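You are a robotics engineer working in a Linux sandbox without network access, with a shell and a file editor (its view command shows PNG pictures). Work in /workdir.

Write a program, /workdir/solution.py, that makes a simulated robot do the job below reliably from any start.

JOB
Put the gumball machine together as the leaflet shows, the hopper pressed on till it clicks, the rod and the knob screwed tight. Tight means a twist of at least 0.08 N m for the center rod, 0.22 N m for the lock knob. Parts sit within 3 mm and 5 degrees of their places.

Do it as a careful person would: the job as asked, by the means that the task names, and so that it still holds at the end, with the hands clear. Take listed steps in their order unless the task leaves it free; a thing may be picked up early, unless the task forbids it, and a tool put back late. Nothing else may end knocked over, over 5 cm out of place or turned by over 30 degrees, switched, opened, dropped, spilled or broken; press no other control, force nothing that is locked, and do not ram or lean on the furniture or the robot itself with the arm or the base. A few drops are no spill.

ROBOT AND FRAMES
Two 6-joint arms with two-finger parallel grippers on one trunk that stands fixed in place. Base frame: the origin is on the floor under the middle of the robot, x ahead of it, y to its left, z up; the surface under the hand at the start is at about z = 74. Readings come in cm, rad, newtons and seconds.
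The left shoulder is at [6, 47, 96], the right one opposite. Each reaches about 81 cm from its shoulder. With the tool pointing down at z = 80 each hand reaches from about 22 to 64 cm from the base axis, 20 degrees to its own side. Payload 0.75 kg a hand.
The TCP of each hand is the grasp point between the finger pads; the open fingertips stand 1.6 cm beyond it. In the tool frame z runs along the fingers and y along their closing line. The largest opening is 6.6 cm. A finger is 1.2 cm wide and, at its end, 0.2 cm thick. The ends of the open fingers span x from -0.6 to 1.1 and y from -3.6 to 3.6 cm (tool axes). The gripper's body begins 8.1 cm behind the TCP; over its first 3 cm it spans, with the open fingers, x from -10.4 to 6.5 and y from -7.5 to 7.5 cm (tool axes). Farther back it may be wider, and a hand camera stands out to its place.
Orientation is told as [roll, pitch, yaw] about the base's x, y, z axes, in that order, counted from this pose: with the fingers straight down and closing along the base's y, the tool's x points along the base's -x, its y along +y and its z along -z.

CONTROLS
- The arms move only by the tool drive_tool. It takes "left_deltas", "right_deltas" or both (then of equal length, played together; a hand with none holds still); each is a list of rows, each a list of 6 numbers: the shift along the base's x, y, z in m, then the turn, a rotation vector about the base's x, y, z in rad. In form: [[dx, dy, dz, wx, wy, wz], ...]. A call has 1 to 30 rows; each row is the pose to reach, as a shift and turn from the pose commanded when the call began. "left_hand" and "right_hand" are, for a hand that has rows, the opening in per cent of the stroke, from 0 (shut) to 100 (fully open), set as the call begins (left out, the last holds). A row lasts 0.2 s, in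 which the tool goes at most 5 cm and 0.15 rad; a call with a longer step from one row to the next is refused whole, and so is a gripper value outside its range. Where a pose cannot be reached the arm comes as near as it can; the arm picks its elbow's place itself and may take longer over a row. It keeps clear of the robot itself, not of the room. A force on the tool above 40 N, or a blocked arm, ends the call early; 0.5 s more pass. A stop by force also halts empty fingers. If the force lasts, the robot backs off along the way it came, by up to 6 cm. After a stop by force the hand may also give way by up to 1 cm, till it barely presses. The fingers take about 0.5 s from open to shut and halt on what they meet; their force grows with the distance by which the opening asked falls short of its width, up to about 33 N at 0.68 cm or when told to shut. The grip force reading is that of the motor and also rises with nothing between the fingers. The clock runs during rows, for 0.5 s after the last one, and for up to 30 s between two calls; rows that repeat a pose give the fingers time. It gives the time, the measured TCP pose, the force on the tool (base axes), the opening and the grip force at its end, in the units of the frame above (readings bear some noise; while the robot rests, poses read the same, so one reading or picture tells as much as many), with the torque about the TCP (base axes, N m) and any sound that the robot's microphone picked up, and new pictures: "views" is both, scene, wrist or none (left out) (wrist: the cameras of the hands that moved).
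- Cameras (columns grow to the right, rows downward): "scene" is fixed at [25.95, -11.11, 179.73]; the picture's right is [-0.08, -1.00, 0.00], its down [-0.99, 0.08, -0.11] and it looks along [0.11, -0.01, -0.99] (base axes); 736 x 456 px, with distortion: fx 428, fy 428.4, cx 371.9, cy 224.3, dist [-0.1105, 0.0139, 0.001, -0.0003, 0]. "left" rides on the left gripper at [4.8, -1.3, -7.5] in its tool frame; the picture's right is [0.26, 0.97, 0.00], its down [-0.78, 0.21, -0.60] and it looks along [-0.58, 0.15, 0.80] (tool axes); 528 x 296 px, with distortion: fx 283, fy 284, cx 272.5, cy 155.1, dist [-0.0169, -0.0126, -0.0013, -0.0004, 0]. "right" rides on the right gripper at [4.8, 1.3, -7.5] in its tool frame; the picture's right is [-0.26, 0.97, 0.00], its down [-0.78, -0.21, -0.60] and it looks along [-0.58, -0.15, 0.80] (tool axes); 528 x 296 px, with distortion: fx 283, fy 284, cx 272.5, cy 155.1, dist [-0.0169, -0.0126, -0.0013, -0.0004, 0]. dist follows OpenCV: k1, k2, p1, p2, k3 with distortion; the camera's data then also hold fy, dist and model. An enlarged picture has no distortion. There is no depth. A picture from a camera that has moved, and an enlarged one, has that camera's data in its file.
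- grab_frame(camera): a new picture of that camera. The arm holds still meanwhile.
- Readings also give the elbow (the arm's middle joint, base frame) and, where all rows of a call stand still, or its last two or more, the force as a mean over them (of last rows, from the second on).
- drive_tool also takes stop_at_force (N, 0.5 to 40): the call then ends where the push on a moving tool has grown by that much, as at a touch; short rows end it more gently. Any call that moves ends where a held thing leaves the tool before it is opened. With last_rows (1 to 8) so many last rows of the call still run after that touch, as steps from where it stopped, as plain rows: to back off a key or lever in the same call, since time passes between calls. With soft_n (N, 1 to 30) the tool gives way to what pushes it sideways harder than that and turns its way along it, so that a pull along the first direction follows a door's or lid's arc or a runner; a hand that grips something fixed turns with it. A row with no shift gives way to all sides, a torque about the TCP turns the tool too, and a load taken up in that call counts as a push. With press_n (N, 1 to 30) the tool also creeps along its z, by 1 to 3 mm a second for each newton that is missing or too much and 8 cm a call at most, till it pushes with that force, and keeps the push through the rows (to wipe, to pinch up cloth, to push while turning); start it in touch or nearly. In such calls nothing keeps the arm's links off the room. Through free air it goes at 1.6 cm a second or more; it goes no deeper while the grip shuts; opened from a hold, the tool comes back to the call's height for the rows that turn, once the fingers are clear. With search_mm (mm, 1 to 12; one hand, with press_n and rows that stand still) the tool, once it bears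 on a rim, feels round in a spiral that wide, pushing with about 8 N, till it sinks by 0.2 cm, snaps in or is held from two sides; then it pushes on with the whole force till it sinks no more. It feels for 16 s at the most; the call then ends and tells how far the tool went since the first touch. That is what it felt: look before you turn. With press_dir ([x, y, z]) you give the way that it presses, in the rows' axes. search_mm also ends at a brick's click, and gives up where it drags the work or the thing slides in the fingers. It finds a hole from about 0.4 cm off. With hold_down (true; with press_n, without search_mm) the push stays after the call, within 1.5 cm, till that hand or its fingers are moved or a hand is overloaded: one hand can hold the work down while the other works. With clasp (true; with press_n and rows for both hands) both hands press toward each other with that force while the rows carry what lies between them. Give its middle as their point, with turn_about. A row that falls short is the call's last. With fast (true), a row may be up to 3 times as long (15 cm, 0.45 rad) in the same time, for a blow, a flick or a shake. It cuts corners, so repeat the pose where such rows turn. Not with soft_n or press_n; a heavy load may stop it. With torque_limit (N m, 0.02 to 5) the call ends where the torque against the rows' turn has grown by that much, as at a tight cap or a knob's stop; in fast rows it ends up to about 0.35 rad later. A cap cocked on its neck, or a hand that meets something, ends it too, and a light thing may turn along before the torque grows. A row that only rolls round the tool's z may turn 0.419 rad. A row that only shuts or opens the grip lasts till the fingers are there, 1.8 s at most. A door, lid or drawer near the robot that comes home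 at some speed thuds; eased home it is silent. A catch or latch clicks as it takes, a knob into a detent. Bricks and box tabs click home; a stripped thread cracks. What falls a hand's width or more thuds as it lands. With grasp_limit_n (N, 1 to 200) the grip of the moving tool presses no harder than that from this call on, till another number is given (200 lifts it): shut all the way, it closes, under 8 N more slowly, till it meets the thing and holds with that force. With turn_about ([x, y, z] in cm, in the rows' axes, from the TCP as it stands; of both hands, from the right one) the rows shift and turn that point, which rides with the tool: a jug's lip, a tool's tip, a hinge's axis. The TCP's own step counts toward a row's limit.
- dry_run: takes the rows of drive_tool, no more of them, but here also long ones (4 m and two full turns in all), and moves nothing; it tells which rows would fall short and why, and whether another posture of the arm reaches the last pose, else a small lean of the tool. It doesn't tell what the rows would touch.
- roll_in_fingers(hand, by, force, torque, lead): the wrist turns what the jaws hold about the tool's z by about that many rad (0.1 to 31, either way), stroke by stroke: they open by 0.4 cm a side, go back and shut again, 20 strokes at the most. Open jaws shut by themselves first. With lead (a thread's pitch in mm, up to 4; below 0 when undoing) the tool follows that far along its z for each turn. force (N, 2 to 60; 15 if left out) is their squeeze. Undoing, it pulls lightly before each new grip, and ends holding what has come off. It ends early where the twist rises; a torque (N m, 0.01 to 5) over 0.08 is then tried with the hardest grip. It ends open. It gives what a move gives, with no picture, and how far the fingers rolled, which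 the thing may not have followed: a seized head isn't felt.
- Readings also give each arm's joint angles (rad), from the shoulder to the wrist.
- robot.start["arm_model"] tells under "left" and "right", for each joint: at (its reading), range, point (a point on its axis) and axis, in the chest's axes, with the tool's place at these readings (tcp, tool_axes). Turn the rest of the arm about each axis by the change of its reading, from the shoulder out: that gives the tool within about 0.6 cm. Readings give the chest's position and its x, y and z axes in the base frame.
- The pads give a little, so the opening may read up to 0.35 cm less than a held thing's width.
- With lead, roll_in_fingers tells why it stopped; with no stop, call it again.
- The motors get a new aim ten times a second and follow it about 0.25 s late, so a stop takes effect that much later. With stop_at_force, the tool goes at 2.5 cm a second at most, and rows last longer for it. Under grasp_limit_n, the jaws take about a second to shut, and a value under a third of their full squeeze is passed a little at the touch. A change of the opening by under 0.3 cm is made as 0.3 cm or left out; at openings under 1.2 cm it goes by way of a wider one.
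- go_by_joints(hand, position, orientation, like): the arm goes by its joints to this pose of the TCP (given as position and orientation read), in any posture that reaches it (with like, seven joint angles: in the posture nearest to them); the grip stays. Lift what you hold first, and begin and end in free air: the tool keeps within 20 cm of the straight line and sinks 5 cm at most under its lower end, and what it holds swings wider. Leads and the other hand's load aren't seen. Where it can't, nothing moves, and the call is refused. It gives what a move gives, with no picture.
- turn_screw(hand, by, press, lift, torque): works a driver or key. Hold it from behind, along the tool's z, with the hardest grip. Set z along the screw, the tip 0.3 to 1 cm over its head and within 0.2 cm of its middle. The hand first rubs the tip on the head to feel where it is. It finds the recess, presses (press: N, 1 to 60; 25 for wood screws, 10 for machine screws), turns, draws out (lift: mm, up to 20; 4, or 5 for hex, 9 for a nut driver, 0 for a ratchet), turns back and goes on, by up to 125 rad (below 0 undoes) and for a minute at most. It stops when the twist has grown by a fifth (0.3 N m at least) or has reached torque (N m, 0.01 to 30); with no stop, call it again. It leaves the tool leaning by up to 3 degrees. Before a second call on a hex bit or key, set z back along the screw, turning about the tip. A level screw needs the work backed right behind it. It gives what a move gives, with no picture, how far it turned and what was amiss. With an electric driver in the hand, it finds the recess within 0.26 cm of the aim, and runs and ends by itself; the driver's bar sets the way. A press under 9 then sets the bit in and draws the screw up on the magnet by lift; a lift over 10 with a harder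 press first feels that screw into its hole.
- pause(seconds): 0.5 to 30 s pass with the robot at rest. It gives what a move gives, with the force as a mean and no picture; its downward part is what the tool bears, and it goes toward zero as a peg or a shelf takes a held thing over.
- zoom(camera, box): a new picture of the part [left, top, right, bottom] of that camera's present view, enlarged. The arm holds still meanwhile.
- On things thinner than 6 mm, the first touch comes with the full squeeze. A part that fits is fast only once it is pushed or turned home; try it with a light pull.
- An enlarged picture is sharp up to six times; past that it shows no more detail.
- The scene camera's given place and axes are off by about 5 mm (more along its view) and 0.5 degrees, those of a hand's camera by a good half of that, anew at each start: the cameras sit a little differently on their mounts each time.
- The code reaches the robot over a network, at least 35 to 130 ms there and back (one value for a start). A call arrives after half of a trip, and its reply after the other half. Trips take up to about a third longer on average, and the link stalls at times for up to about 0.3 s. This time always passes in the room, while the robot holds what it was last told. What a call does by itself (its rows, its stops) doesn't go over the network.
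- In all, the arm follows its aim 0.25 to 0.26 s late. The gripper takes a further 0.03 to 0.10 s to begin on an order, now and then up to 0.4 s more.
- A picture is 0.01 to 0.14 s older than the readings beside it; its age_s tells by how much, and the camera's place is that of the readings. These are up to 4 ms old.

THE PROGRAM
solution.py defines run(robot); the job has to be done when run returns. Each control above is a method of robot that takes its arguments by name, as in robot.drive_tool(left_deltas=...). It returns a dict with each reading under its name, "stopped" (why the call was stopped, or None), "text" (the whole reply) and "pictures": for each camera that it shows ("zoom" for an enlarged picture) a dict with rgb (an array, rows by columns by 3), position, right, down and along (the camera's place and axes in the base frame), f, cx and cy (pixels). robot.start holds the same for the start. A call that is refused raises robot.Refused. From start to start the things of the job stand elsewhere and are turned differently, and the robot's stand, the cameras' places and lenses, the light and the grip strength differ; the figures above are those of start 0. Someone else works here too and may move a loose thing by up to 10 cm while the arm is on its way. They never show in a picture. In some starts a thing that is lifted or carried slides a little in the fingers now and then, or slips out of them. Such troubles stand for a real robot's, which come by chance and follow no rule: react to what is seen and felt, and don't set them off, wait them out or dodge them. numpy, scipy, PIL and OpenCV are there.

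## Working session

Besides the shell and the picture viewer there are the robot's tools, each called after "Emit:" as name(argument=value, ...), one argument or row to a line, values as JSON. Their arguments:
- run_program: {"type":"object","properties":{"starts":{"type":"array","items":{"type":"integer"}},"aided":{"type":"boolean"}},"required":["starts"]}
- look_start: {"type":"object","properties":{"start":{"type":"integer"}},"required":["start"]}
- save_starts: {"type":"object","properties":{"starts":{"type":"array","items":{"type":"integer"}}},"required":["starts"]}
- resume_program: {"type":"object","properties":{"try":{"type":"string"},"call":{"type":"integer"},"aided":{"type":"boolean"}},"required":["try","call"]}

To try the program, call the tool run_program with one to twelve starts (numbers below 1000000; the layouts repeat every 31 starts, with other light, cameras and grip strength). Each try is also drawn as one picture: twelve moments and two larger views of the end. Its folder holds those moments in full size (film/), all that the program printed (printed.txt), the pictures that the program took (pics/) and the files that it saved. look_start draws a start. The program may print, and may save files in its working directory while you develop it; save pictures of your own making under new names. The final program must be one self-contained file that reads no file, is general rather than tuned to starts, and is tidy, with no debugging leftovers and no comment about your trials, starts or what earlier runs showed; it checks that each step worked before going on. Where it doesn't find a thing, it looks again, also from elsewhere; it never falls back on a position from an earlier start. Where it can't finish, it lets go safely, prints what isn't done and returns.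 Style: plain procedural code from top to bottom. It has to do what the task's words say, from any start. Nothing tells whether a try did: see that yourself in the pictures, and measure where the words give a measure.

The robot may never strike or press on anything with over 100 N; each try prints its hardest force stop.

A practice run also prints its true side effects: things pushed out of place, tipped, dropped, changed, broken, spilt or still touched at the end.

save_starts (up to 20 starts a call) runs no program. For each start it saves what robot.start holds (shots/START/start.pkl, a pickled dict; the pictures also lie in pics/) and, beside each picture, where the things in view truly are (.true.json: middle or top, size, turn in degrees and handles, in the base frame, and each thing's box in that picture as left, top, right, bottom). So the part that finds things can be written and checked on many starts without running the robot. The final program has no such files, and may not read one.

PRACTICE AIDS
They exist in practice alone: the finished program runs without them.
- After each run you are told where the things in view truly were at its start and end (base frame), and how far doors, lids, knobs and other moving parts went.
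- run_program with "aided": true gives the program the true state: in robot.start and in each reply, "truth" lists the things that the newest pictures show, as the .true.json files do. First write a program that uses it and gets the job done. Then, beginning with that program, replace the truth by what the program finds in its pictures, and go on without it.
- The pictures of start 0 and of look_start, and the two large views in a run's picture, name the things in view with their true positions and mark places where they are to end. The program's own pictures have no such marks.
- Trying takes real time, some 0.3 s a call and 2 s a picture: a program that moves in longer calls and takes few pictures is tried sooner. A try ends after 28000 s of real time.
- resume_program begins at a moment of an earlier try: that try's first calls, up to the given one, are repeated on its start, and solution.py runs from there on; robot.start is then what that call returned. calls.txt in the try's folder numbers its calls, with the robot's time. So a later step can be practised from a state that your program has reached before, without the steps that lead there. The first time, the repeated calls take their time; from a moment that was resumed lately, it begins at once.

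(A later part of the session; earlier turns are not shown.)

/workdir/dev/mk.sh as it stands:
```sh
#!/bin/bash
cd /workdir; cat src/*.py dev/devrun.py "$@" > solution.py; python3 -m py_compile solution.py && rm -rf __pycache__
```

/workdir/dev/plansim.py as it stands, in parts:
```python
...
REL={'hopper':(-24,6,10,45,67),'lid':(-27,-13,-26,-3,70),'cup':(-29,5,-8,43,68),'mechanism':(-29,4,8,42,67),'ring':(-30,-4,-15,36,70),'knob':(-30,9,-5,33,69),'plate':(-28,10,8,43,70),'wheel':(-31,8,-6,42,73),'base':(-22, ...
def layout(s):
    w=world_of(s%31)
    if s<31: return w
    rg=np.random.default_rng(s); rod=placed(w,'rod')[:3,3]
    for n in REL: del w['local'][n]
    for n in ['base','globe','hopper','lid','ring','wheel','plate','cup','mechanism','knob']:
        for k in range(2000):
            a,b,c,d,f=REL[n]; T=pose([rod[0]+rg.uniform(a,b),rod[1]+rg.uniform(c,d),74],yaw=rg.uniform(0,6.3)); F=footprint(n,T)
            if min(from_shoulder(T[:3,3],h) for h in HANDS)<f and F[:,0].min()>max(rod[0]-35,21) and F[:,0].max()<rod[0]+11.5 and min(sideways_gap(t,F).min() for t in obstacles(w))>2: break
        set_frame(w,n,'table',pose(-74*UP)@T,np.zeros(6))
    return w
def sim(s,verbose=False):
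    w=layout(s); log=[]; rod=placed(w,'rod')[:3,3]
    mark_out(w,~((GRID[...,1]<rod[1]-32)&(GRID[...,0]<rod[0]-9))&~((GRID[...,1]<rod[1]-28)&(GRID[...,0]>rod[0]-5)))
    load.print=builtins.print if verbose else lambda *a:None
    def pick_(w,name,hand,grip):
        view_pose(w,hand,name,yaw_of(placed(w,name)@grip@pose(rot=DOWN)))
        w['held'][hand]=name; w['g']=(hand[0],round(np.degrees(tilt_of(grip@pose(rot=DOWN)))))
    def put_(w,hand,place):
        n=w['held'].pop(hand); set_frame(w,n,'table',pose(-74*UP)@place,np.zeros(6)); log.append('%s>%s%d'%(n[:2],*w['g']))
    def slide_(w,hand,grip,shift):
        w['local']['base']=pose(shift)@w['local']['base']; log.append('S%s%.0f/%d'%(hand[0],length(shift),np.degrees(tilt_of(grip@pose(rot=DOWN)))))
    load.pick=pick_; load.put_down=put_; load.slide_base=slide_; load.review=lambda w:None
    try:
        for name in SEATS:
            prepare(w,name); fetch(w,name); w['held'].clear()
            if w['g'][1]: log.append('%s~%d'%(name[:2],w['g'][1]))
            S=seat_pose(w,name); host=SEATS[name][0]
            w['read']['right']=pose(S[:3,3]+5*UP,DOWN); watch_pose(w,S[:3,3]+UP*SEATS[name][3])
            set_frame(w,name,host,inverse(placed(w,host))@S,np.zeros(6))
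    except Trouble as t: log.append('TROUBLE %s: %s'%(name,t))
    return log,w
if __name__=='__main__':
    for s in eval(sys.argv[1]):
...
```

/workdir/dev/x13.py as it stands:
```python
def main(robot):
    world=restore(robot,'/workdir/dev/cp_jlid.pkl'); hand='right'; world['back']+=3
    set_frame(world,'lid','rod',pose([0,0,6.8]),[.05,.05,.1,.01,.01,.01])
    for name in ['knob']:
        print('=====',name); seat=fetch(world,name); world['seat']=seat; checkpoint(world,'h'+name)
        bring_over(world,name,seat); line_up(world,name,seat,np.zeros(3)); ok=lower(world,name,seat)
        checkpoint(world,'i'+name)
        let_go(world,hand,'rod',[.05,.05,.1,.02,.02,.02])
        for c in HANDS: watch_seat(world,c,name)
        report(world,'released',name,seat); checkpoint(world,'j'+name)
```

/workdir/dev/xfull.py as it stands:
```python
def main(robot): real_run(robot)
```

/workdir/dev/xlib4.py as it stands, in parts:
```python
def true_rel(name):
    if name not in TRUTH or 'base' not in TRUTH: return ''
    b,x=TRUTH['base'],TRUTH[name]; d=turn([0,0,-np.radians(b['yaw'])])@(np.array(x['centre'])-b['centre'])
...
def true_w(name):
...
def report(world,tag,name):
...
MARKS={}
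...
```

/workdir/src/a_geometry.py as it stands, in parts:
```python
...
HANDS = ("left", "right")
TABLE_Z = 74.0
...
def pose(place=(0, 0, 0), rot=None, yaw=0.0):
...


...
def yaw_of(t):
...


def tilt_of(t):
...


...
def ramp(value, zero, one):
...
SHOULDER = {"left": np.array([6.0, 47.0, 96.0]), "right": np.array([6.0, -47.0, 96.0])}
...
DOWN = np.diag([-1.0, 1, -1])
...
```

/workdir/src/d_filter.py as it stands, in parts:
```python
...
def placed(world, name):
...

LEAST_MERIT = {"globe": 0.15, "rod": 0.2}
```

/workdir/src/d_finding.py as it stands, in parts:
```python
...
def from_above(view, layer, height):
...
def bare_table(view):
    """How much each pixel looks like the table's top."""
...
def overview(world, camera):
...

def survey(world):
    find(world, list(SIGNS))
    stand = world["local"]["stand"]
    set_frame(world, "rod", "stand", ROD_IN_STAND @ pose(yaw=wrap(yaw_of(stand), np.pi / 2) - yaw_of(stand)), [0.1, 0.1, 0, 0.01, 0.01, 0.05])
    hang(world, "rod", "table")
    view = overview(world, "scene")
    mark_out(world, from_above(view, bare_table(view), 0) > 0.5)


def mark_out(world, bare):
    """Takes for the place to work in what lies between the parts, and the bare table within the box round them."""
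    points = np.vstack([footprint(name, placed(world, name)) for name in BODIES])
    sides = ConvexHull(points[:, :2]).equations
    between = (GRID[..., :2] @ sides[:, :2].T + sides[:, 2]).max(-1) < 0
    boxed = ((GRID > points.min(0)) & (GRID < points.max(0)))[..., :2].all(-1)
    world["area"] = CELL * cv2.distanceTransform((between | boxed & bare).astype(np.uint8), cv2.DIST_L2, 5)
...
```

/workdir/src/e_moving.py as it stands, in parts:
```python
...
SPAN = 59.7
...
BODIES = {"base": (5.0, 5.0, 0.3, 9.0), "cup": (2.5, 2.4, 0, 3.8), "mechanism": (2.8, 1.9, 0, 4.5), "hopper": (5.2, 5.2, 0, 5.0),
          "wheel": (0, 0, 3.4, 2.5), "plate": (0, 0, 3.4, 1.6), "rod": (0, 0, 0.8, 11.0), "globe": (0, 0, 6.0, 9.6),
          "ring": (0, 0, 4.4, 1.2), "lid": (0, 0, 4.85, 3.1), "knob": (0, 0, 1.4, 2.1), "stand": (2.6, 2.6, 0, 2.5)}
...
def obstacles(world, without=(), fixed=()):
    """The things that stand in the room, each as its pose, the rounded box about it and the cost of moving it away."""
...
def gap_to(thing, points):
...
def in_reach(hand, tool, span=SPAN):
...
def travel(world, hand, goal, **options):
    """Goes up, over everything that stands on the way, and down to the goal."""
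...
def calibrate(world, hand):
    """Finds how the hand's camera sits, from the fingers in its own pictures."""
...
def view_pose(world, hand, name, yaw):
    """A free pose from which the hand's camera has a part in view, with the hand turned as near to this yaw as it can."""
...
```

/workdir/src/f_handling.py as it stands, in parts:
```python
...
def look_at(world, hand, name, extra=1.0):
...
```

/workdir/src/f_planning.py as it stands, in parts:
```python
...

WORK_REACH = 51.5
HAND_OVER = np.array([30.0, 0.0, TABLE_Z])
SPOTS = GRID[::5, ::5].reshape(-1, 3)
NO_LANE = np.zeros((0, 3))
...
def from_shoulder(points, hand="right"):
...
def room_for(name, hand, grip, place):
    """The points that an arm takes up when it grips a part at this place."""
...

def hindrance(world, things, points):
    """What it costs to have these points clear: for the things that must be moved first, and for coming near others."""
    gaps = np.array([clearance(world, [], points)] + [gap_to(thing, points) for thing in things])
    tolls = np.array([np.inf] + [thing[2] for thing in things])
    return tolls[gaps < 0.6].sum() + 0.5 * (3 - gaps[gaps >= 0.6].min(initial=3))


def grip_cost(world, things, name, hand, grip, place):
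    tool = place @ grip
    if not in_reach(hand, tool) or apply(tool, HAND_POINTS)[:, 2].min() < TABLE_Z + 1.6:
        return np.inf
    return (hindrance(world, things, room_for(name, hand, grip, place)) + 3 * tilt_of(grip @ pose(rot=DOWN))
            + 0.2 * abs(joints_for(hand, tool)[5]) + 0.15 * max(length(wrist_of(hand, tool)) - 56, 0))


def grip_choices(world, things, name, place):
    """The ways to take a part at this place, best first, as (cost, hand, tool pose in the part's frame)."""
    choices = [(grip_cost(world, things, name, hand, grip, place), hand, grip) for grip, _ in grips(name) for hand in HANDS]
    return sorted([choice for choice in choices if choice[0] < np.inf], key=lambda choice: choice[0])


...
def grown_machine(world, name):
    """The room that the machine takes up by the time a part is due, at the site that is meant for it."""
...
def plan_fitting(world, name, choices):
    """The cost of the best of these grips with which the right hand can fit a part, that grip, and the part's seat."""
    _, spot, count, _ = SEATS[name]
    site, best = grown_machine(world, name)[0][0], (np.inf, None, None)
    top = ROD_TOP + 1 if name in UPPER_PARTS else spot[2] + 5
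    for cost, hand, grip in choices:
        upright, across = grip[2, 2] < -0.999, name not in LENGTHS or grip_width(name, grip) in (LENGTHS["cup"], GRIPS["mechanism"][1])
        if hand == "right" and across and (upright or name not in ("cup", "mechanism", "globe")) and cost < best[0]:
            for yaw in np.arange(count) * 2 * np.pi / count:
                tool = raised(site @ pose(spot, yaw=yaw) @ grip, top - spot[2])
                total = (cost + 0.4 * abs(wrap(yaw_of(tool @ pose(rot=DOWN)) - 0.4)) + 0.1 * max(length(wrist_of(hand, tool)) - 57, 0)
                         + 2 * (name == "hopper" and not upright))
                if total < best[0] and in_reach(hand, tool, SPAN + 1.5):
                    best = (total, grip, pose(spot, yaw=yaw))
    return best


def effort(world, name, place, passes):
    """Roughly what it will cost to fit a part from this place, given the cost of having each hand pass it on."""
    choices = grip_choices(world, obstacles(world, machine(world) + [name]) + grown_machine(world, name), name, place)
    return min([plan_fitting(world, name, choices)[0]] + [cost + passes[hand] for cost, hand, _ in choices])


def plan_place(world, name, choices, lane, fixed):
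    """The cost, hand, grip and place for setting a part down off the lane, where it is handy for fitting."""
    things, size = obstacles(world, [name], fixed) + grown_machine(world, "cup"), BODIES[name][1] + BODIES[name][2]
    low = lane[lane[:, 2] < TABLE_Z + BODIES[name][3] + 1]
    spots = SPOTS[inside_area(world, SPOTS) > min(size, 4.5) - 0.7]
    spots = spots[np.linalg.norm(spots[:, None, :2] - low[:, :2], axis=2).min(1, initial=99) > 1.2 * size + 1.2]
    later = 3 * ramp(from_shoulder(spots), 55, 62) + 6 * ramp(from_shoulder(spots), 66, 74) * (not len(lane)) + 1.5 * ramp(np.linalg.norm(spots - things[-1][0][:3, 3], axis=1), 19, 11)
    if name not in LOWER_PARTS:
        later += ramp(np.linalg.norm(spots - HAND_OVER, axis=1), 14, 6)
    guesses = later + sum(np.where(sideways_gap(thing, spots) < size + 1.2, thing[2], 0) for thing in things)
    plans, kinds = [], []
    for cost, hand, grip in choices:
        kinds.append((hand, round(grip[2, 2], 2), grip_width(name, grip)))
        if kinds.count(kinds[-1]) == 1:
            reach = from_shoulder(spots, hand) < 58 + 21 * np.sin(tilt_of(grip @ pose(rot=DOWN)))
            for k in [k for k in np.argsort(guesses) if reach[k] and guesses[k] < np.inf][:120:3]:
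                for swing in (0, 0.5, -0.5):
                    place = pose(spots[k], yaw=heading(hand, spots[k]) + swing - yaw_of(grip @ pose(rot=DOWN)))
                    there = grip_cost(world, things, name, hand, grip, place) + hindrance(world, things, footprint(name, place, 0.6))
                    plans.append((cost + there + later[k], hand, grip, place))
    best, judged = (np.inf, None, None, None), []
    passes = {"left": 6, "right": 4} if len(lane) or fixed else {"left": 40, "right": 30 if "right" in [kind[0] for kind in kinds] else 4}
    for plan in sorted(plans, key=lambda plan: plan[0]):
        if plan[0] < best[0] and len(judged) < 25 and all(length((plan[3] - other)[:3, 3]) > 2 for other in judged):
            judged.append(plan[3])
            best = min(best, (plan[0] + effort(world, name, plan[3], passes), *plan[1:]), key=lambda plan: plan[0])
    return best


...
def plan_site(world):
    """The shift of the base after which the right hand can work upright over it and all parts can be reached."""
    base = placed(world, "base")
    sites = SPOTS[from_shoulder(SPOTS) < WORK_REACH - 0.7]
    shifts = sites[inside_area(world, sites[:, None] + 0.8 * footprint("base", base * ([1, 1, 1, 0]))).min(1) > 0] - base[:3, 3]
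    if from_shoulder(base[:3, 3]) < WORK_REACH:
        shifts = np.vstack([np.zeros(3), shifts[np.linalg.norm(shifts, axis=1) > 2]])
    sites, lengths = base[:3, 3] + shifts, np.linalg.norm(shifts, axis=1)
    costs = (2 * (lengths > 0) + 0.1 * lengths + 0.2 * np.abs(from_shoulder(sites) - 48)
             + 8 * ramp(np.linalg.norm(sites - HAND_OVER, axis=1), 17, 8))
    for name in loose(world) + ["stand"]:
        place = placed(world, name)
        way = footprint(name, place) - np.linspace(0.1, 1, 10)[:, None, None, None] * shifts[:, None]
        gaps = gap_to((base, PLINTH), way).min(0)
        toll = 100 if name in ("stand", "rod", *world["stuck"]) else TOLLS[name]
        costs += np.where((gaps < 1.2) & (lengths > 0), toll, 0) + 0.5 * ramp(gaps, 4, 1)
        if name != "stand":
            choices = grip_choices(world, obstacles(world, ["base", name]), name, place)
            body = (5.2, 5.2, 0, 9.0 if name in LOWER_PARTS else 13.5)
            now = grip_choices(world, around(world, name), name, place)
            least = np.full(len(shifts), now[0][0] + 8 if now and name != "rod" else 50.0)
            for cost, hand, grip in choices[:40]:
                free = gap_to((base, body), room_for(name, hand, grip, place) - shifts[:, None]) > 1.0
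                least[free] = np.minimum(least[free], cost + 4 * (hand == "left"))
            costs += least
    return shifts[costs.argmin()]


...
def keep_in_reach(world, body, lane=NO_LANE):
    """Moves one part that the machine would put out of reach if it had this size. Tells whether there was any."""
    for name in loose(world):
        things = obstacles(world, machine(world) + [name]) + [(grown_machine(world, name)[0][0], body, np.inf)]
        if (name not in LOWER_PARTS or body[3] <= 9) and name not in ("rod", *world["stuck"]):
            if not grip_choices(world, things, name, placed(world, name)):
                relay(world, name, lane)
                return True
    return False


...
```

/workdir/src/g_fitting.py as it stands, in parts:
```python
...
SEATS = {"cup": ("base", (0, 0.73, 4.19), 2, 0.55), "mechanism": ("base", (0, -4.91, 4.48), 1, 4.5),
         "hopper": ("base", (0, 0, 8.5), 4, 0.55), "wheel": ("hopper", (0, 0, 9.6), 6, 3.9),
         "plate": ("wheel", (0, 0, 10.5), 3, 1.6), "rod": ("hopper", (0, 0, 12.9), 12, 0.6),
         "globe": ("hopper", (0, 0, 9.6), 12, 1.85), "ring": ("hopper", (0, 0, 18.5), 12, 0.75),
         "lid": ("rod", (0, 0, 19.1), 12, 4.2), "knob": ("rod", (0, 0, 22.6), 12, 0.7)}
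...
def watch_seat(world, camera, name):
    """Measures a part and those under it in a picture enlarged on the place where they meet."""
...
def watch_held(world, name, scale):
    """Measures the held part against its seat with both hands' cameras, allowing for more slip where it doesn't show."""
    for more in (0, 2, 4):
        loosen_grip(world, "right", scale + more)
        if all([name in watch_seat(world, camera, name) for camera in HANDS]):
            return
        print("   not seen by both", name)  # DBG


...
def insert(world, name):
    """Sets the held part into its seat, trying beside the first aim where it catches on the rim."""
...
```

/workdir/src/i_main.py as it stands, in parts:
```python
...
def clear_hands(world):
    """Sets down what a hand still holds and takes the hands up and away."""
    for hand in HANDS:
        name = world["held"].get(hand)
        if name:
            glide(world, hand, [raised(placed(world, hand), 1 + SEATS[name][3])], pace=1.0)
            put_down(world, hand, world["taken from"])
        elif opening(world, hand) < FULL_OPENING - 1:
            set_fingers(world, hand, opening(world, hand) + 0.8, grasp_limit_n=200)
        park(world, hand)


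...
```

View /tmp/a.png

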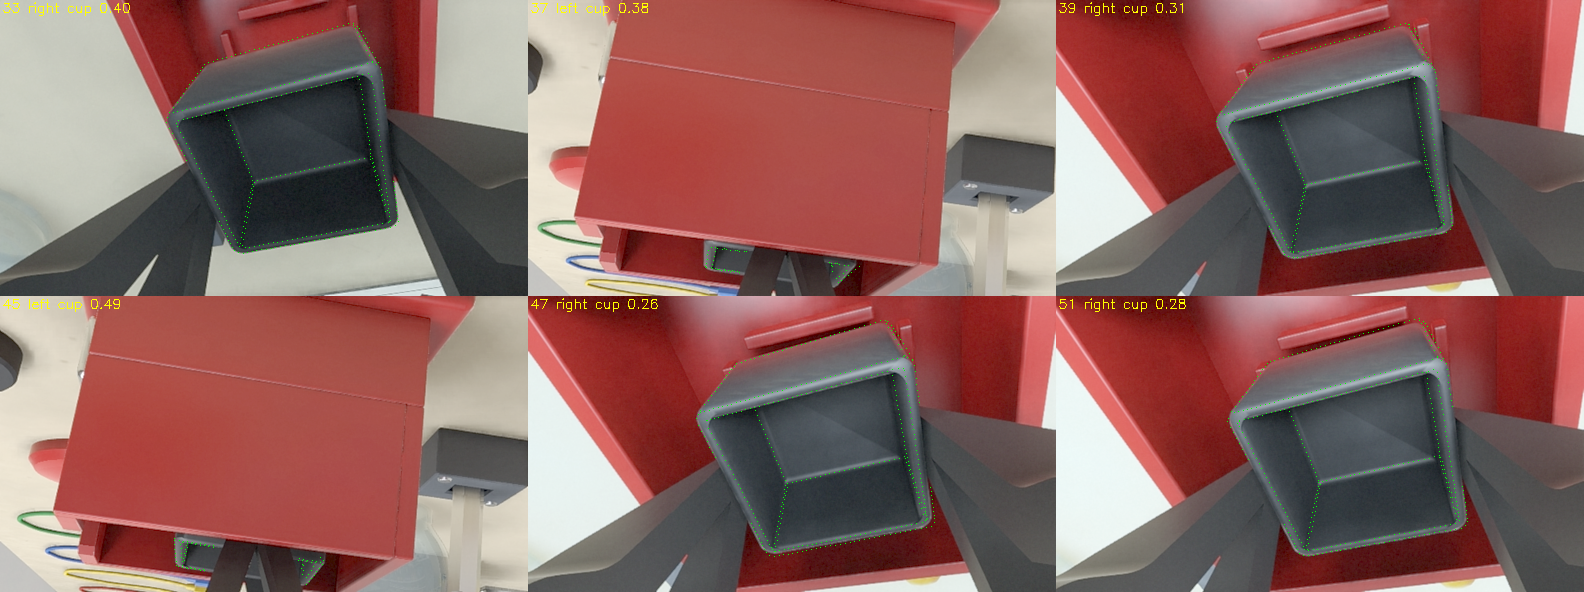

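```bash
cd /workdir; cat > dev/sub.py <<'EOF'
def sub(p,a,b,n=1):
    p='/workdir/src/'+p if '/' not in p else p
    s=open(p).read(); assert s.count(a)==n,(p,a,s.count(a)); open(p,'w').write(s.replace(a,b))
EOF
python3 - <<'EOF'
import sys; sys.path.insert(0,'/workdir/dev')
from sub import sub
sub('d_filter.py','LEAST_MERIT = {"globe": 0.15, "rod": 0.2}','LEAST_MERIT = {"globe": 0.15, "rod": 0.2, "cup": 0.2}')
sub('g_fitting.py','''        if all([name in watch_seat(world, camera, name) for camera in HANDS]):''','''        if all([name in watch_seat(world, camera, name) for camera in ("right", "left")]):''')
sub('d_finding.py','''    view = overview(world, "scene")
    mark_out(world, from_above(view, bare_table(view), 0) > 0.5)
''','''    view = overview(world, "scene")
    bare = bare_table(view)
    mark_out(world, from_above(view, bare, 0) > 0.5)
    for hand in HANDS:
        calibrate(world, hand)
    travel(world, "right", view_pose(world, "right", "base", 0.4))
    look_at(world, "right", "base", 3.0)
    look_at(world, "right", "base")
    mark_out(world, from_above(dict(view, pose=placed(world, "scene")), bare, 0) > 0.5)
''')
sub('d_finding.py','''def survey(world):
''','''def survey(world):
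    """Finds all parts, and ties what the camera above sees to what the right hand sees."""
''')
sub('i_main.py','''        for hand in HANDS:
            calibrate(world, hand)
''','')
sub('f_planning.py','''def hindrance(world, things, points):''','''def hindrance(world, things, points, margin=0.0):''')
sub('f_planning.py','''for thing in things])
    tolls''','''for thing in things]) - margin
    tolls''')
sub('f_planning.py','''def grip_cost(world, things, name, hand, grip, place):
    tool = place @ grip
    if not in_reach(hand, tool) or''','''def grip_cost(world, things, name, hand, grip, place, margin=0.0):
    tool = place @ grip
    if not in_reach(hand, tool, SPAN - margin) or''')
sub('f_planning.py','room_for(name, hand, grip, place)) + 3 * tilt_of','room_for(name, hand, grip, place), margin) + 3 * tilt_of')
sub('f_planning.py','''def grip_choices(world, things, name, place):''','''def grip_choices(world, things, name, place, margin=0.0):''')
sub('f_planning.py','grip_cost(world, things, name, hand, grip, place), hand, grip) for','grip_cost(world, things, name, hand, grip, place, margin), hand, grip) for')
sub('f_planning.py','''grown_machine(world, name), name, place)
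    return min(''','''grown_machine(world, name), name, place, MARGIN)
    return min(''')
sub('f_planning.py','''            reach = from_shoulder(spots, hand) < 58 + 21 * np.sin(tilt_of(grip @ pose(rot=DOWN)))
''','''            ahead = pose(yaw=-yaw_of(grip @ pose(rot=DOWN))) @ grip
            able = [in_reach(hand, pose([SHOULDER[hand][0] + far, SHOULDER[hand][1], TABLE_Z]) @ ahead) for far in range(130)]
            reach = np.array(able)[from_shoulder(spots, hand).astype(int)]
''')
sub('f_planning.py','''            choices = grip_choices(world, obstacles(world, ["base", name]), name, place)
''','''            choices = [choice for margin in (MARGIN, 0) for choice in
                       grip_choices(world, obstacles(world, ["base", name]), name, place, margin)][:40]
''')
sub('f_planning.py','''            for cost, hand, grip in choices[:40]:
                free = gap_to((base, body), room_for(name, hand, grip, place) - shifts[:, None]) > 1.0
                least[free] = np.minimum(least[free], cost + 4 * (hand == "left"))
''','''            for cost, hand, grip in choices:
                gaps = gap_to((base, body), room_for(name, hand, grip, place) - shifts[:, None])
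                tight = 5 * (not in_reach(hand, place @ grip, SPAN - MARGIN)) + 5 * ramp(gaps, 2, 1)
                least = np.where(gaps > 1, np.minimum(least, cost + tight + 4 * (hand == "left")), least)
''')
sub('f_planning.py','''            if not grip_choices(world, things, name, placed(world, name)):''','''            if not grip_choices(world, things, name, placed(world, name), MARGIN):''')
sub('f_planning.py','WORK_REACH = 51.5\n','WORK_REACH = 51.5\nMARGIN = 0.6\n')
sub('/workdir/dev/plansim.py','''load.review=lambda w:None
    try:
        for name in SEATS:
''','''load.review=lambda w:None
    rg=np.random.default_rng(s+SEED); last={}
    def jitter():
        c=rg.normal(size=2)*.3
        for n in BODIES:
            if w['parent'][n]=='table':
                d=np.r_[c+rg.normal(size=2)*.12,0]; w['local'][n]=pose(d-last.get(n,0))@w['local'][n]; last[n]=d
    try:
        for name in SEATS:
            jitter()
''')
sub('/workdir/dev/plansim.py','def layout(s):','import os; SEED=int(os.environ.get("SEED",0))\ndef layout(s):')
EOF
dev/ps.sh 0 31
```

```text
0 Sr3/0 me>l0 ho~19 wh>l43 wh~28 pl>l0 pl~10 kn~36 [ 40. -13.] 14s
1 wh>r0 Sr13/0 me>l0 ho~19 pl>l0 kn>l19 [ 43. -17.] 22s
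2 Sr8/0 cu>r0 me>l0 ho~36 pl>l36 kn>r36 kn~10 [ 46. -16.] 19s
3 Sr8/0 wh>r43 ho~28 wh~36 pl>l19 kn~28 [ 44. -18.] 12s
4 Sr7/0 cu>l0 me>l0 ho~19 wh>l0 pl~28 kn~36 [ 40. -13.] 19s
5 ri>r0 Sl23/18 cu>l0 me>l0 ho>l0 wh>l43 wh~43 pl>l19 ro~19 kn>l0 kn~10 [ 36. -11.] 26s
6 Sr7/0 me>l0 ho>l0 wh>l10 pl>l10 ro~10 kn~10 [ 41. -14.] 18s
7 Sr8/0 me>l36 ho~19 wh>l43 wh~28 pl>l0 pl~28 [38. -7.] 20s
8 Sr3/0 me>l0 wh>r36 ho~28 wh~19 pl>l10 kn~36 [ 45. -18.] 18s
9 ri>r0 Sr15/0 cu>r28 me>l0 ho>l0 ho~19 pl~10 ro~10 kn~19 [ 35. -13.] 26s
10 Sr4/0 me>r19 ho~19 pl>l36 [ 44. -19.] 16s
11 cu>r19 me>l0 Sl27/35 Sr7/0 ho>l0 pl>l0 ro~28 kn~19 [ 44. -18.] 34s
12 Sr2/0 me>l0 ho>l19 wh~36 pl~19 [ 44. -16.] 20s
13 wh>r0 Sr8/9 cu>l0 me>l0 pl~36 kn~43 [ 45. -16.] 29s
14 ri>r0 Sr9/0 me>l19 ho~19 wh~19 pl~10 kn~19 [ 42. -18.] 21s
15 kn>r0 Sr21/0 cu>l0 me>l0 ho>l0 wh~43 pl~36 [ 43. -23.] 24s
16 ri>r10 Sr26/18 cu>l28 me>l0 ho>l0 wh~50 pl>l19 ro~19 [ 35. -18.] 18s
17 Sr6/0 cu>l0 me>l0 ho~36 wh~19 pl>l19 kn>l19 [ 38. -15.] 17s
18 Sr11/0 cu>l0 me>l0 ho>l10 wh~36 pl>l28 ro~10 [ 40. -21.] 19s
19 Sr5/0 me>r0 ho~28 wh>l36 wh~28 pl~28 [ 42. -12.] 13s
20 me>l0 ho~19 wh~36 pl>l19 [ 41. -13.] 9s
21 ri>r0 Sr13/0 cu>l0 me>l0 ho~43 wh~28 pl>l19 ro~10 kn>l28 [ 40. -15.] 18s
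22 Sr12/0 cu>l0 me>l0 ho>l0 ho~19 wh~19 pl>l28 [ 40. -13.] 22s
23 ri>r0 Sr8/0 cu>l0 ho~36 wh~43 pl>l0 pl~19 ro~10 kn~28 [ 41. -15.] 22s
24 me>l0 wh~36 pl>l0 ri~36 [ 42. -12.] 9s
25 ri>r10 Sr12/0 cu>r19 ho~50 wh~10 pl>l28 ro~19 kn>l10 [ 43. -20.] 18s
26 Sr6/0 me>l0 ho~10 pl>l19 [ 30. -16.] 17s
27 ri>r0 Sr8/0 cu>l0 me>l0 ho~28 wh>l0 wh~19 ro~10 kn>l28 [ 42. -12.] 24s
28 ri>r0 Sl18/9 Sr9/0 cu>l0 me>l0 ho~28 wh>l0 pl>l0 kn>r28 [ 39. -14.] 28s
29 kn>r0 Sr23/0 cu>l0 me>l10 ho>l0 wh~19 pl>l28 ro~10 [ 35. -17.] 23s
30 li>r28 kn>r0 Sr31/9 cu>l0 ho>l0 wh~50 ro>r10 pl~28 li~28 [ 44. -28.] 22s
```

```bash
cd /workdir; dev/mk.sh dev/xlib4.py dev/xfull.py; cat > dev/lg.sh <<'EOF'
#!/bin/bash
# brief log of a run
grep -v "^   obs\|tried\|^    low\|^    press\|^CHECK\|pick miss" /workdir/runs/$1/dbg.txt | cut -c1-${2:-170}
EOF
chmod +x dev/lg.sh
```

```text
(no output)
```

Emit:
run_program(
  starts=[8,20],
  aided=true,
)

```text
start 8: the program ran to its end; ended at 2308 s after 1544 calls; force stops 0; side effects: gum knob is still touched; picture: runs/041_start8/film.png
truly, at the start (base frame, cm): machine base middle [46.7, -16.3, 78.5], turned -91.0 degrees; coin cup middle [35.6, -6.9, 75.9], turned -178.0 degrees; coin mechanism middle [29.0, 11.3, 76.2], turned -101.0 degrees; candy wheel middle [63.8, -5.4, 75.2], turned -75.0 degrees; brush plate middle [53.9, 8.7, 74.8], turned 17.0 degrees; globe middle [56.4, -44.5, 78.8], turned 139.0 degrees; sealing ring middle [32.3, -23.5, 74.6], turned -44.0 degrees; machine lid middle [39.2, -41.7, 75.5], turned 56.0 degrees; hopper middle [41.8, 9.2, 76.5], turned 164.0 degrees; center rod middle [58.3, -27.5, 79.9], turned 90.0 degrees; lock knob middle [60.7, -13.8, 75.0], turned -14.0 degrees
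truly, at the end (base frame, cm): machine base middle [44.3, -25.3, 78.5], turned -94.0 degrees; coin cup middle [45.2, -25.4, 80.1], turned 86.0 degrees; coin mechanism middle [39.2, -24.9, 80.7], turned -94.0 degrees; candy wheel middle [45.4, -25.5, 84.9], turned -32.0 degrees; brush plate middle [45.6, -25.7, 85.3], turned 28.0 degrees; globe middle [45.4, -25.4, 88.4], turned 166.0 degrees; machine lid middle [45.4, -25.5, 94.6], turned 80.0 degrees; hopper middle [45.4, -25.4, 85.0], turned 87.0 degrees; lock knob middle [45.4, -25.4, 97.2], turned -91.0 degrees; gumball machine leaflet middle [80.5, -12.8, 87.3], turned -88.0 degrees; green plug middle [46.7, -61.3, 74.6], turned -90.0 degrees
rld, todo)
    ~~~~~~~~^^^^^^^^^^^^^
  File "solution.py", line 1731, in assemble
    install(world, todo[0])
    ~~~~~~~^^^^^^^^^^^^^^^^
  File "solution.py", line 1690, in install
    fasten(world, name)
    ~~~~~~^^^^^^^^^^^^^
  File "solution.py", line 1703, in fasten
    screw_down(world, name)
    ~~~~~~~~~~^^^^^^^^^^^^^
  File "solution.py", line 1674, in screw_down
    print("   ", round(np.degrees(turned + stroke)), round(twist_now, 3), reply["right_moment"][2], reply["right_mean force"], opening(world, "right"), tr(name))  # DBG
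                                                                                                    ~~~~~^^^^^^^^^^^^^^^^^^^^
KeyError: 'right_mean force'

start 20: the program ran to its end; ended at 784 s after 555 calls; force stops 5, the hardest at 46 N; side effects: none; picture: runs/041_start20/film.png
truly, at the start (base frame, cm): machine base middle [41.1, -13.1, 78.5], turned -89.0 degrees; coin cup middle [28.2, -15.3, 75.9], turned 9.0 degrees; coin mechanism middle [31.1, 17.7, 76.2], turned -166.0 degrees; candy wheel middle [50.5, 7.1, 75.2], turned 113.0 degrees; brush plate middle [57.5, 17.8, 74.8], turned 61.0 degrees; globe middle [55.7, -34.3, 78.8], turned -151.0 degrees; sealing ring middle [36.0, -27.5, 74.6], turned -7.0 degrees; machine lid middle [36.8, -41.9, 75.5], turned 64.0 degrees; hopper middle [55.6, -7.9, 76.5], turned -169.0 degrees; center rod middle [53.3, -22.5, 79.9], turned 90.0 degrees; lock knob middle [32.9, 2.7, 75.0], turned 15.0 degrees; gumball machine leaflet middle [76.9, -8.7, 87.3], turned -91.0 degrees
truly, at the end (base frame, cm): machine base middle [39.1, -14.8, 78.5], turned -91.0 degrees; coin mechanism middle [33.9, -14.6, 80.7], turned -91.0 degrees; candy wheel middle [50.5, 7.1, 75.2], turned 113.0 degrees; brush plate middle [57.5, 17.8, 74.8], turned 61.0 degrees; globe middle [55.7, -34.3, 78.8], turned -151.0 degrees; sealing ring middle [36.0, -27.5, 74.6], turned -7.0 degrees; machine lid middle [36.8, -41.9, 75.5], turned 64.0 degrees; hopper middle [38.9, -15.0, 85.3], turned 180.0 degrees; center rod middle [53.3, -22.5, 79.9], turned 90.0 degrees; lock knob middle [32.9, 2.7, 75.0], turned 15.0 degrees; green lead middle [31.0, -61.5, 74.3]; green plug middle [41.7, -56.3, 74.6],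 turned -90.0 degrees; green plug middle [41.7, -66.7, 74.6], turned -90.0 degrees; green tray middle [46.6, 49.5, 75.4], turned -90.0 degrees; blue plug middle [41.8, -73.3, 74.6], turned -90.0 degrees; price flag middle [63.8, 55.0, 78.8], turned -90.0 degrees
```

```bash
cd /workdir; dev/lg.sh 041_start8 140 | grep -v "^    [0-9]" | awk 'NR>0' | head -230
```

```text
T 29.6
   slide right [-2.01 -8.98  0.01] 11 0
   width base 0.58
   fetch cup 0.3 0
   cup merits [np.float64(0.5619975317267296), np.float64(0.4465723393947399)]
   width cup 4.88
T 103.8
   over cup [-1.7  0.2 63.3  1.4 -1.3 -0.6] TRUE [0.5 0. ] foot 10.4 yaw 180 tilt 2 w 4.88
   lined cup [-0.7  0.9  9.2 -0.4  0.   0.1] TRUE [0.7 0.1] foot 5.0 yaw 180 tilt 2 w 4.88
   lined cup [-0.  -0.2  8.8 -0.  -0.3  0.1] TRUE [0.7 0. ] foot 5.0 yaw 180 tilt 2 w 4.88
   not seen by both cup
   not seen by both cup
   not seen by both cup
   lowered cup [ 1.6 -1.3 -2.5 -0.7  3.1  0. ] TRUE [0.9 0. ] foot 4.2 yaw 180 tilt 1 w 4.88
T 152.4
   inspected cup [ 0.5  0.9 -0.2  1.9  1.1  0.5] TRUE [0.9 0. ] foot 4.2 yaw 180 tilt 0 w 5.98
T 154.4
   relay mechanism 0.7 left [32.25 -0.75] 0
   width mechanism 5.54
   fetch mechanism 0.6 0
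   width mechanism 2.3
T 227.2
   over mechanism [ 1.2 -1.7 70.4 -2.5  0.5  0.1] TRUE [-5.   0.1] foot 11.4 yaw 0 tilt 0 w 2.3
   lined mechanism [-0.3 -0.8 49.9 -0.2  0.2 -0.2] TRUE [-5.2  0. ] foot 9.2 yaw 0 tilt 2 w 2.3
   lined mechanism [ 0.4  0.3 48.1  0.1  0.   0.3] TRUE [-5.1  0.1] foot 9.1 yaw 1 tilt 2 w 2.3
   lowered mechanism [ 0.3  0.1 -0.3 -0.1  0.4 -0. ] TRUE [-5.1  0.1] foot 4.4 yaw 0 tilt 0 w 2.3
T 287.6
   inspected mechanism [-0.1  0.  -0.4 -1.   1.1  0.2] TRUE [-5.1  0.1] foot 4.4 yaw 0 tilt 0 w 3.4
T 289.4
   fetch hopper 4.0 28
   width hopper 0.91
T 328.2
   over hopper [ 0.7  2.3 28.4  0.9 -0.  -0.4] TRUE [0.1 0.2] foot 11.2 yaw 180 tilt 1 w 0.91
   lined hopper [ 0.3  0.2  9.9 -0.2 -0.1  0.3] TRUE [0.1 0.1] foot 9.4 yaw 180 tilt 0 w 0.91
   lowered hopper [ 0.7  0.   1.1 -0.2  0.2  0.2] TRUE [0. 0.] foot 8.6 yaw 180 tilt 0 w 0.94
T 355.8
   inspected hopper [-0.1 -0.2  1.3  0.   0.2  0.6] TRUE [-0.1  0. ] foot 8.6 yaw 180 tilt 0 w 2.03
   #262 drive_tool: heard: snap
T 394.5
   fetch wheel 3.5 43
   width wheel 2.02
T 431.4
   over wheel [ 9.4  2.4 69.9  0.3 -0.1  1.2] TRUE [0.9 0.4] foot 16.5 yaw 61 tilt 0 w 2.02
   lined wheel [-0.5  1.  42.5 -0.5 -0.5 -0.2] TRUE [-0.1  0.1] foot 13.7 yaw 60 tilt 1 w 2.02
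   lined wheel [-0.1 -0.2 41.5 -0.4 -0.1  0.3] TRUE [ 0.  -0.1] foot 13.6 yaw 60 tilt 0 w 2.02
   not seen by both wheel
   not seen by both wheel
   not seen by both wheel
   lowered wheel [ 0.1  2.9  1.6 -1.3 -0.6  0.1] TRUE [ 0.1 -0.1] foot 9.6 yaw 60 tilt 0 w 2.02
T 486.2
   inspected wheel [ 0.5 -0.3  0.7 -0.1 -0.3 -0. ] TRUE [ 0.1 -0.1] foot 9.6 yaw 60 tilt 0 w 3.12
T 488.0
   relay plate 2.3 left [38.5  -3.25] 10
   width plate 3.28
   fetch plate 0.2 0
   width plate 3.28
T 567.8
   over plate [ 1.1 -0.4 48.   0.3  0.6  0.1] TRUE [ 0.3 -0.4] foot 15.2 yaw 118 tilt 1 w 3.28
   lined plate [-0.3 -0.  19.7 -0.1  0.1 -0.2] TRUE [ 0.1 -0.3] foot 12.4 yaw 118 tilt 0 w 3.28
   lowered plate [ 1.1 -0.1  0.6 -0.5  0.2 -0.1] TRUE [ 0.3 -0.3] foot 10.5 yaw 118 tilt 0 w 3.28
T 595.8
   inspected plate [ 0.2 -0.8  0.6 -0.4  0.   1.3] TRUE [ 0.2 -0.4] foot 10.5 yaw 120 tilt 0 w 4.38
T 597.6
   relay knob 2.6 right [42.25 -7.  ] 19
   width knob 2.64
   fetch rod 1.1 0
   width rod 1.3
T 683.1
   over rod [-3.8 -0.4 25.6 -0.8  1.5  0.9] TRUE [-0.3  0. ] foot 15.5 yaw 150 tilt 1 w 1.3
   lined rod [-0.8 -0.4 13.  -0.1 -0.3 -0.8] TRUE [-0.1 -0.1] foot 14.2 yaw 149 tilt 0 w 1.3
   lined rod [-0.1 -0.2  9.8 -0.3 -0.1  0.1] TRUE [ 0.  -0.1] foot 13.8 yaw 150 tilt 0 w 1.3
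   lowered rod [-0.   0.1  0.5 -0.2  0.1  0. ] TRUE [0. 0.] foot 12.9 yaw 150 tilt 0 w 1.3
T 724.2
   inspected rod [-0.2  0.1  0.7 -0.1 -0.1 -0.1] TRUE [0. 0.] foot 12.9 yaw 150 tilt 0 w 2.39
T 1159.3
   fetch globe 0.0 0
   width globe 0.34
T 1195.3
   over globe [ -3.3   2.2 149.9  -0.4  -0.9   1.7] TRUE [-0.4  0.3] foot 24.4 yaw 259 tilt 1 w 0.34
   lined globe [-4.1 -1.4 23.9 -0.5  0.8 -1. ] TRUE [-0.3  0. ] foot 11.7 yaw 257 tilt 0 w 0.34
   lined globe [ 0.4 -0.5 22.6 -0.1 -0.  -0.4] TRUE [0.1 0. ] foot 11.7 yaw 258 tilt 0 w 0.34
   lowered globe [ 1.2  0.7  0.5  0.4 -0.3 -0.4] TRUE [0.1 0. ] foot 9.6 yaw 259 tilt 0 w 0.34
T 1248.1
   inspected globe [ 0.4  0.2 -1.3 -1.3  0.2 -0.3] TRUE [0.1 0. ] foot 9.6 yaw 259 tilt 0 w 1.44
T 1249.8
   fetch ring 1.0 0
   width ring 0.95
T 1286.9
   over ring [-5.5 -2.1 57.2 -0.2  1.  -0.9] TRUE [-0.5 -0.2] foot 24.1 yaw -17 tilt 1 w 0.95
   lined ring [-0.9  1.2 10.6 -0.2 -0.   0.2] TRUE [0.  0.1] foot 19.5 yaw -16 tilt 1 w 0.95
   lined ring [-0.1  0.8 10.  -0.3  0.2  0.2] TRUE [0.  0.1] foot 19.4 yaw -16 tilt 1 w 0.94
   lined ring [ 0.  -0.2 12.  -0.3  0.  -0.1] TRUE [0. 0.] foot 19.6 yaw -17 tilt 1 w 0.94
   lowered ring [ 0.3 -0.8  0.5 -0.7  0.2 -0.4] TRUE [0.1 0. ] foot 18.5 yaw -17 tilt 1 w 0.94
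T 1362.2
   inspected ring [ 0.2 -0.8 -0.3  0.5  0.2 -0.4] TRUE [0.1 0. ] foot 18.5 yaw -17 tilt 0 w 2.04
T 1363.9
   fetch lid 0.1 0
   width lid 3.1
T 1391.6
   over lid [-3.6  0.7 61.6 -0.4 -0.1  0.8] TRUE [-0.4  0.1] foot 25.0 yaw 174 tilt 1 w 3.1
   lined lid [-0.1  1.5 46.1 -0.4 -0.5  0.3] TRUE [0. 0.] foot 23.6 yaw 173 tilt 0 w 3.1
   lined lid [-0.2  0.4 46.  -0.2  0.4 -0. ] TRUE [ 0.  -0.1] foot 23.5 yaw 173 tilt 1 w 3.1
   lowered lid [ 0.8 -1.8  1.  -0.5 -0.2  0.9] TRUE [ 0.  -0.1] foot 19.0 yaw 173 tilt 0 w 3.1
T 1429.6
   inspected lid [ 0.2 -1.6  0.6 -1.1  0.1  0.4] TRUE [ 0.  -0.1] foot 19.1 yaw 173 tilt 0 w 4.2
T 1431.4
   fetch knob 0.0 0
   width knob 2.64
T 1469.2
   over knob [ -3.6   0.   29.1   2.8 -10.3  -0.7] TRUE [-0.5  0. ] foot 25.5 yaw 75 tilt 1 w 2.63
   not seen by both knob
   not seen by both knob
   lined knob [-2.  -0.7  8.9  1.7 10.1  4. ] TRUE [-0.1 -0.1] foot 23.2 yaw 75 tilt 10 w 2.63
   not seen by both knob
   not seen by both knob
   not seen by both knob
   lined knob [-0.6  1.1  7.8 -6.2  3.6 -2. ] TRUE [-0.2  0.2] foot 23.5 yaw 71 tilt 4 w 2.63
   not seen by both knob
   not seen by both knob
   not seen by both knob
   lined knob [ 0.  -0.4  9.3 -3.2  1.6 -1.4] TRUE [-0.2 -0.1] foot 23.7 yaw 73 tilt 4 w 2.63
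   not seen by both knob
   not seen by both knob
   not seen by both knob
   lined knob [-0.2  0.3 10.7 -1.8  1.1  1.5] TRUE [-0.3 -0.1] foot 23.7 yaw 74 tilt 7 w 2.63
   not seen by both knob
   not seen by both knob
   not seen by both knob
   lined knob [ 0.5 -0.1 11.2  1.2 -1.8 -1.9] TRUE [-0.3 -0.2] foot 23.7 yaw 73 tilt 9 w 2.63
   not seen by both knob
   not seen by both knob
   not seen by both knob
   lined knob [-0.2  0.4  9.6 -0.7  1.6  0.4] TRUE [-0.3 -0.1] foot 23.7 yaw 75 tilt 6 w 2.63
   #1012 drive_tool: heard: pop
   not seen by both knob
   not seen by both knob
   not seen by both knob
   lowered knob [ 1.6  0.4 -0.2 -0.4  0.8  0.3] TRUE [-0.1 -0.1] foot 22.7 yaw 75 tilt 6 w 2.63
T 1577.0
   inspected knob [ 1.   0.6 -0.5 -0.3  0.4  0.7] TRUE [-0.1  0. ] foot 22.7 yaw 75 tilt 0 w 3.73
   #1292 drive_tool: heard: snap
   #1470 drive_tool: heard: pop
   #1471 pause: heard: snap
   #1476 drive_tool: heard: pop
   #1478 pause: heard: snap
   #1482 drive_tool: heard: pop
   #1484 pause: heard: snap
   #1486 pause: heard: pop
   #1489 drive_tool: heard: snap
   #1502 drive_tool: heard: pop
   #1509 pause: heard: snap
   #1514 drive_tool: heard: pop
   #1523 pause: heard: snap
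   #1524 pause: heard: pop
   #1531 pause: heard: snap
   #1532 drive_tool: heard: pop
   #1538 drive_tool: stopped in row 1 (right hand): the held thing left the tool; the commanded pose is now the measured one
rld, todo)
    ~~~~~~~~^^^^^^^^^^^^^
  File "solution.py", line 1731, in assemble
    install(world, todo[0])
    ~~~~~~~^^^^^^^^^^^^^^^^
  File "solution.py", line 1690, in install
    fasten(world, name)
    ~~~~~~^^^^^^^^^^^^^
  File "solution.py", line 1703, in fasten
    screw_down(world, name)
    ~~~~~~~~~~^^^^^^^^^^^^^
  File "solution.py", line 1674, in screw_down
    print("   ", round(np.degrees(turned + stroke)), round(twist_now, 3), reply["right_moment"][2], reply["right_mean force"], opening(world
                                                                                                    ~~~~~^^^^^^^^^^^^^^^^^^^^
KeyError: 'right_mean force'

cpu 88 calls 1544
```

```bash
cd /workdir; ls -l --time-style=full-iso runs/041_start8 runs/041_start20 | awk '{print $5,$7,$9}' | cut -c1-70 | grep -v "cp_.*_\(in\|held\)"; ls runs/041_start8/pics | wc -l; ls -l --time-style=full-iso runs/041_start8/pics | awk 'NR%120==2{print $7,$9}';  ls -l --time-style=full-iso runs/041_start20/pics | awk 'NR%120==2{print $7,$9}'; nproc
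```

```text
  
  
11487 00:00:00.000000000 calls.txt
552737 20:14:21.259357958 cp_cup.pkl
553561 20:17:01.526137820 cp_hopper.pkl
552103 20:18:00.851455873 cp_hopper2.pkl
552105 20:18:59.425140278 cp_hopper3.pkl
552100 20:20:00.872006388 cp_hopper4.pkl
552102 20:20:54.392514949 cp_hopper5.pkl
553193 20:15:52.758179733 cp_mechanism.pkl
53083 20:21:52.173845037 dbg.txt
4096 20:22:08.441845724 film
1441538 00:00:00.000000000 film.png
106542854 20:21:52.165845037 log.pkl
16384 20:21:31.970932127 pics
0 20:13:51.675286108 printed.txt
92022 20:13:51.397440979 solution.py
  
  
  
33407 00:00:00.000000000 calls.txt
552750 20:14:20.215658972 cp_cup.pkl
552814 20:27:08.634543217 cp_globe.pkl
553640 20:16:58.268187640 cp_hopper.pkl
555036 20:30:42.351705610 cp_knob.pkl
554700 20:29:38.725864716 cp_lid.pkl
553525 20:15:42.673900250 cp_mechanism.pkl
553853 20:18:51.275960529 cp_plate.pkl
554927 20:28:14.583851558 cp_ring.pkl
554083 20:19:59.549320992 cp_rod.pkl
551853 20:17:50.949834863 cp_wheel.pkl
102914 20:52:02.217921382 dbg.txt
4096 20:53:00.577923844 film
1435206 00:00:00.000000000 film.png
164538492 20:52:02.197921381 log.pkl
20480 20:32:44.180988999 pics
701 20:52:01.781921364 printed.txt
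92022 20:13:51.443811922 solution.py
568
00:00:00.000000000 000_left.json
00:00:00.000000000 1041_zoom.json
00:00:00.000000000 196_zoom.json
00:00:00.000000000 412_zoom.json
00:00:00.000000000 856_zoom.json
00:00:00.000000000 000_left.json
00:00:00.000000000 153_zoom.json
00:00:00.000000000 360_zoom.json
00:00:00.000000000 565_zoom.json
2
```

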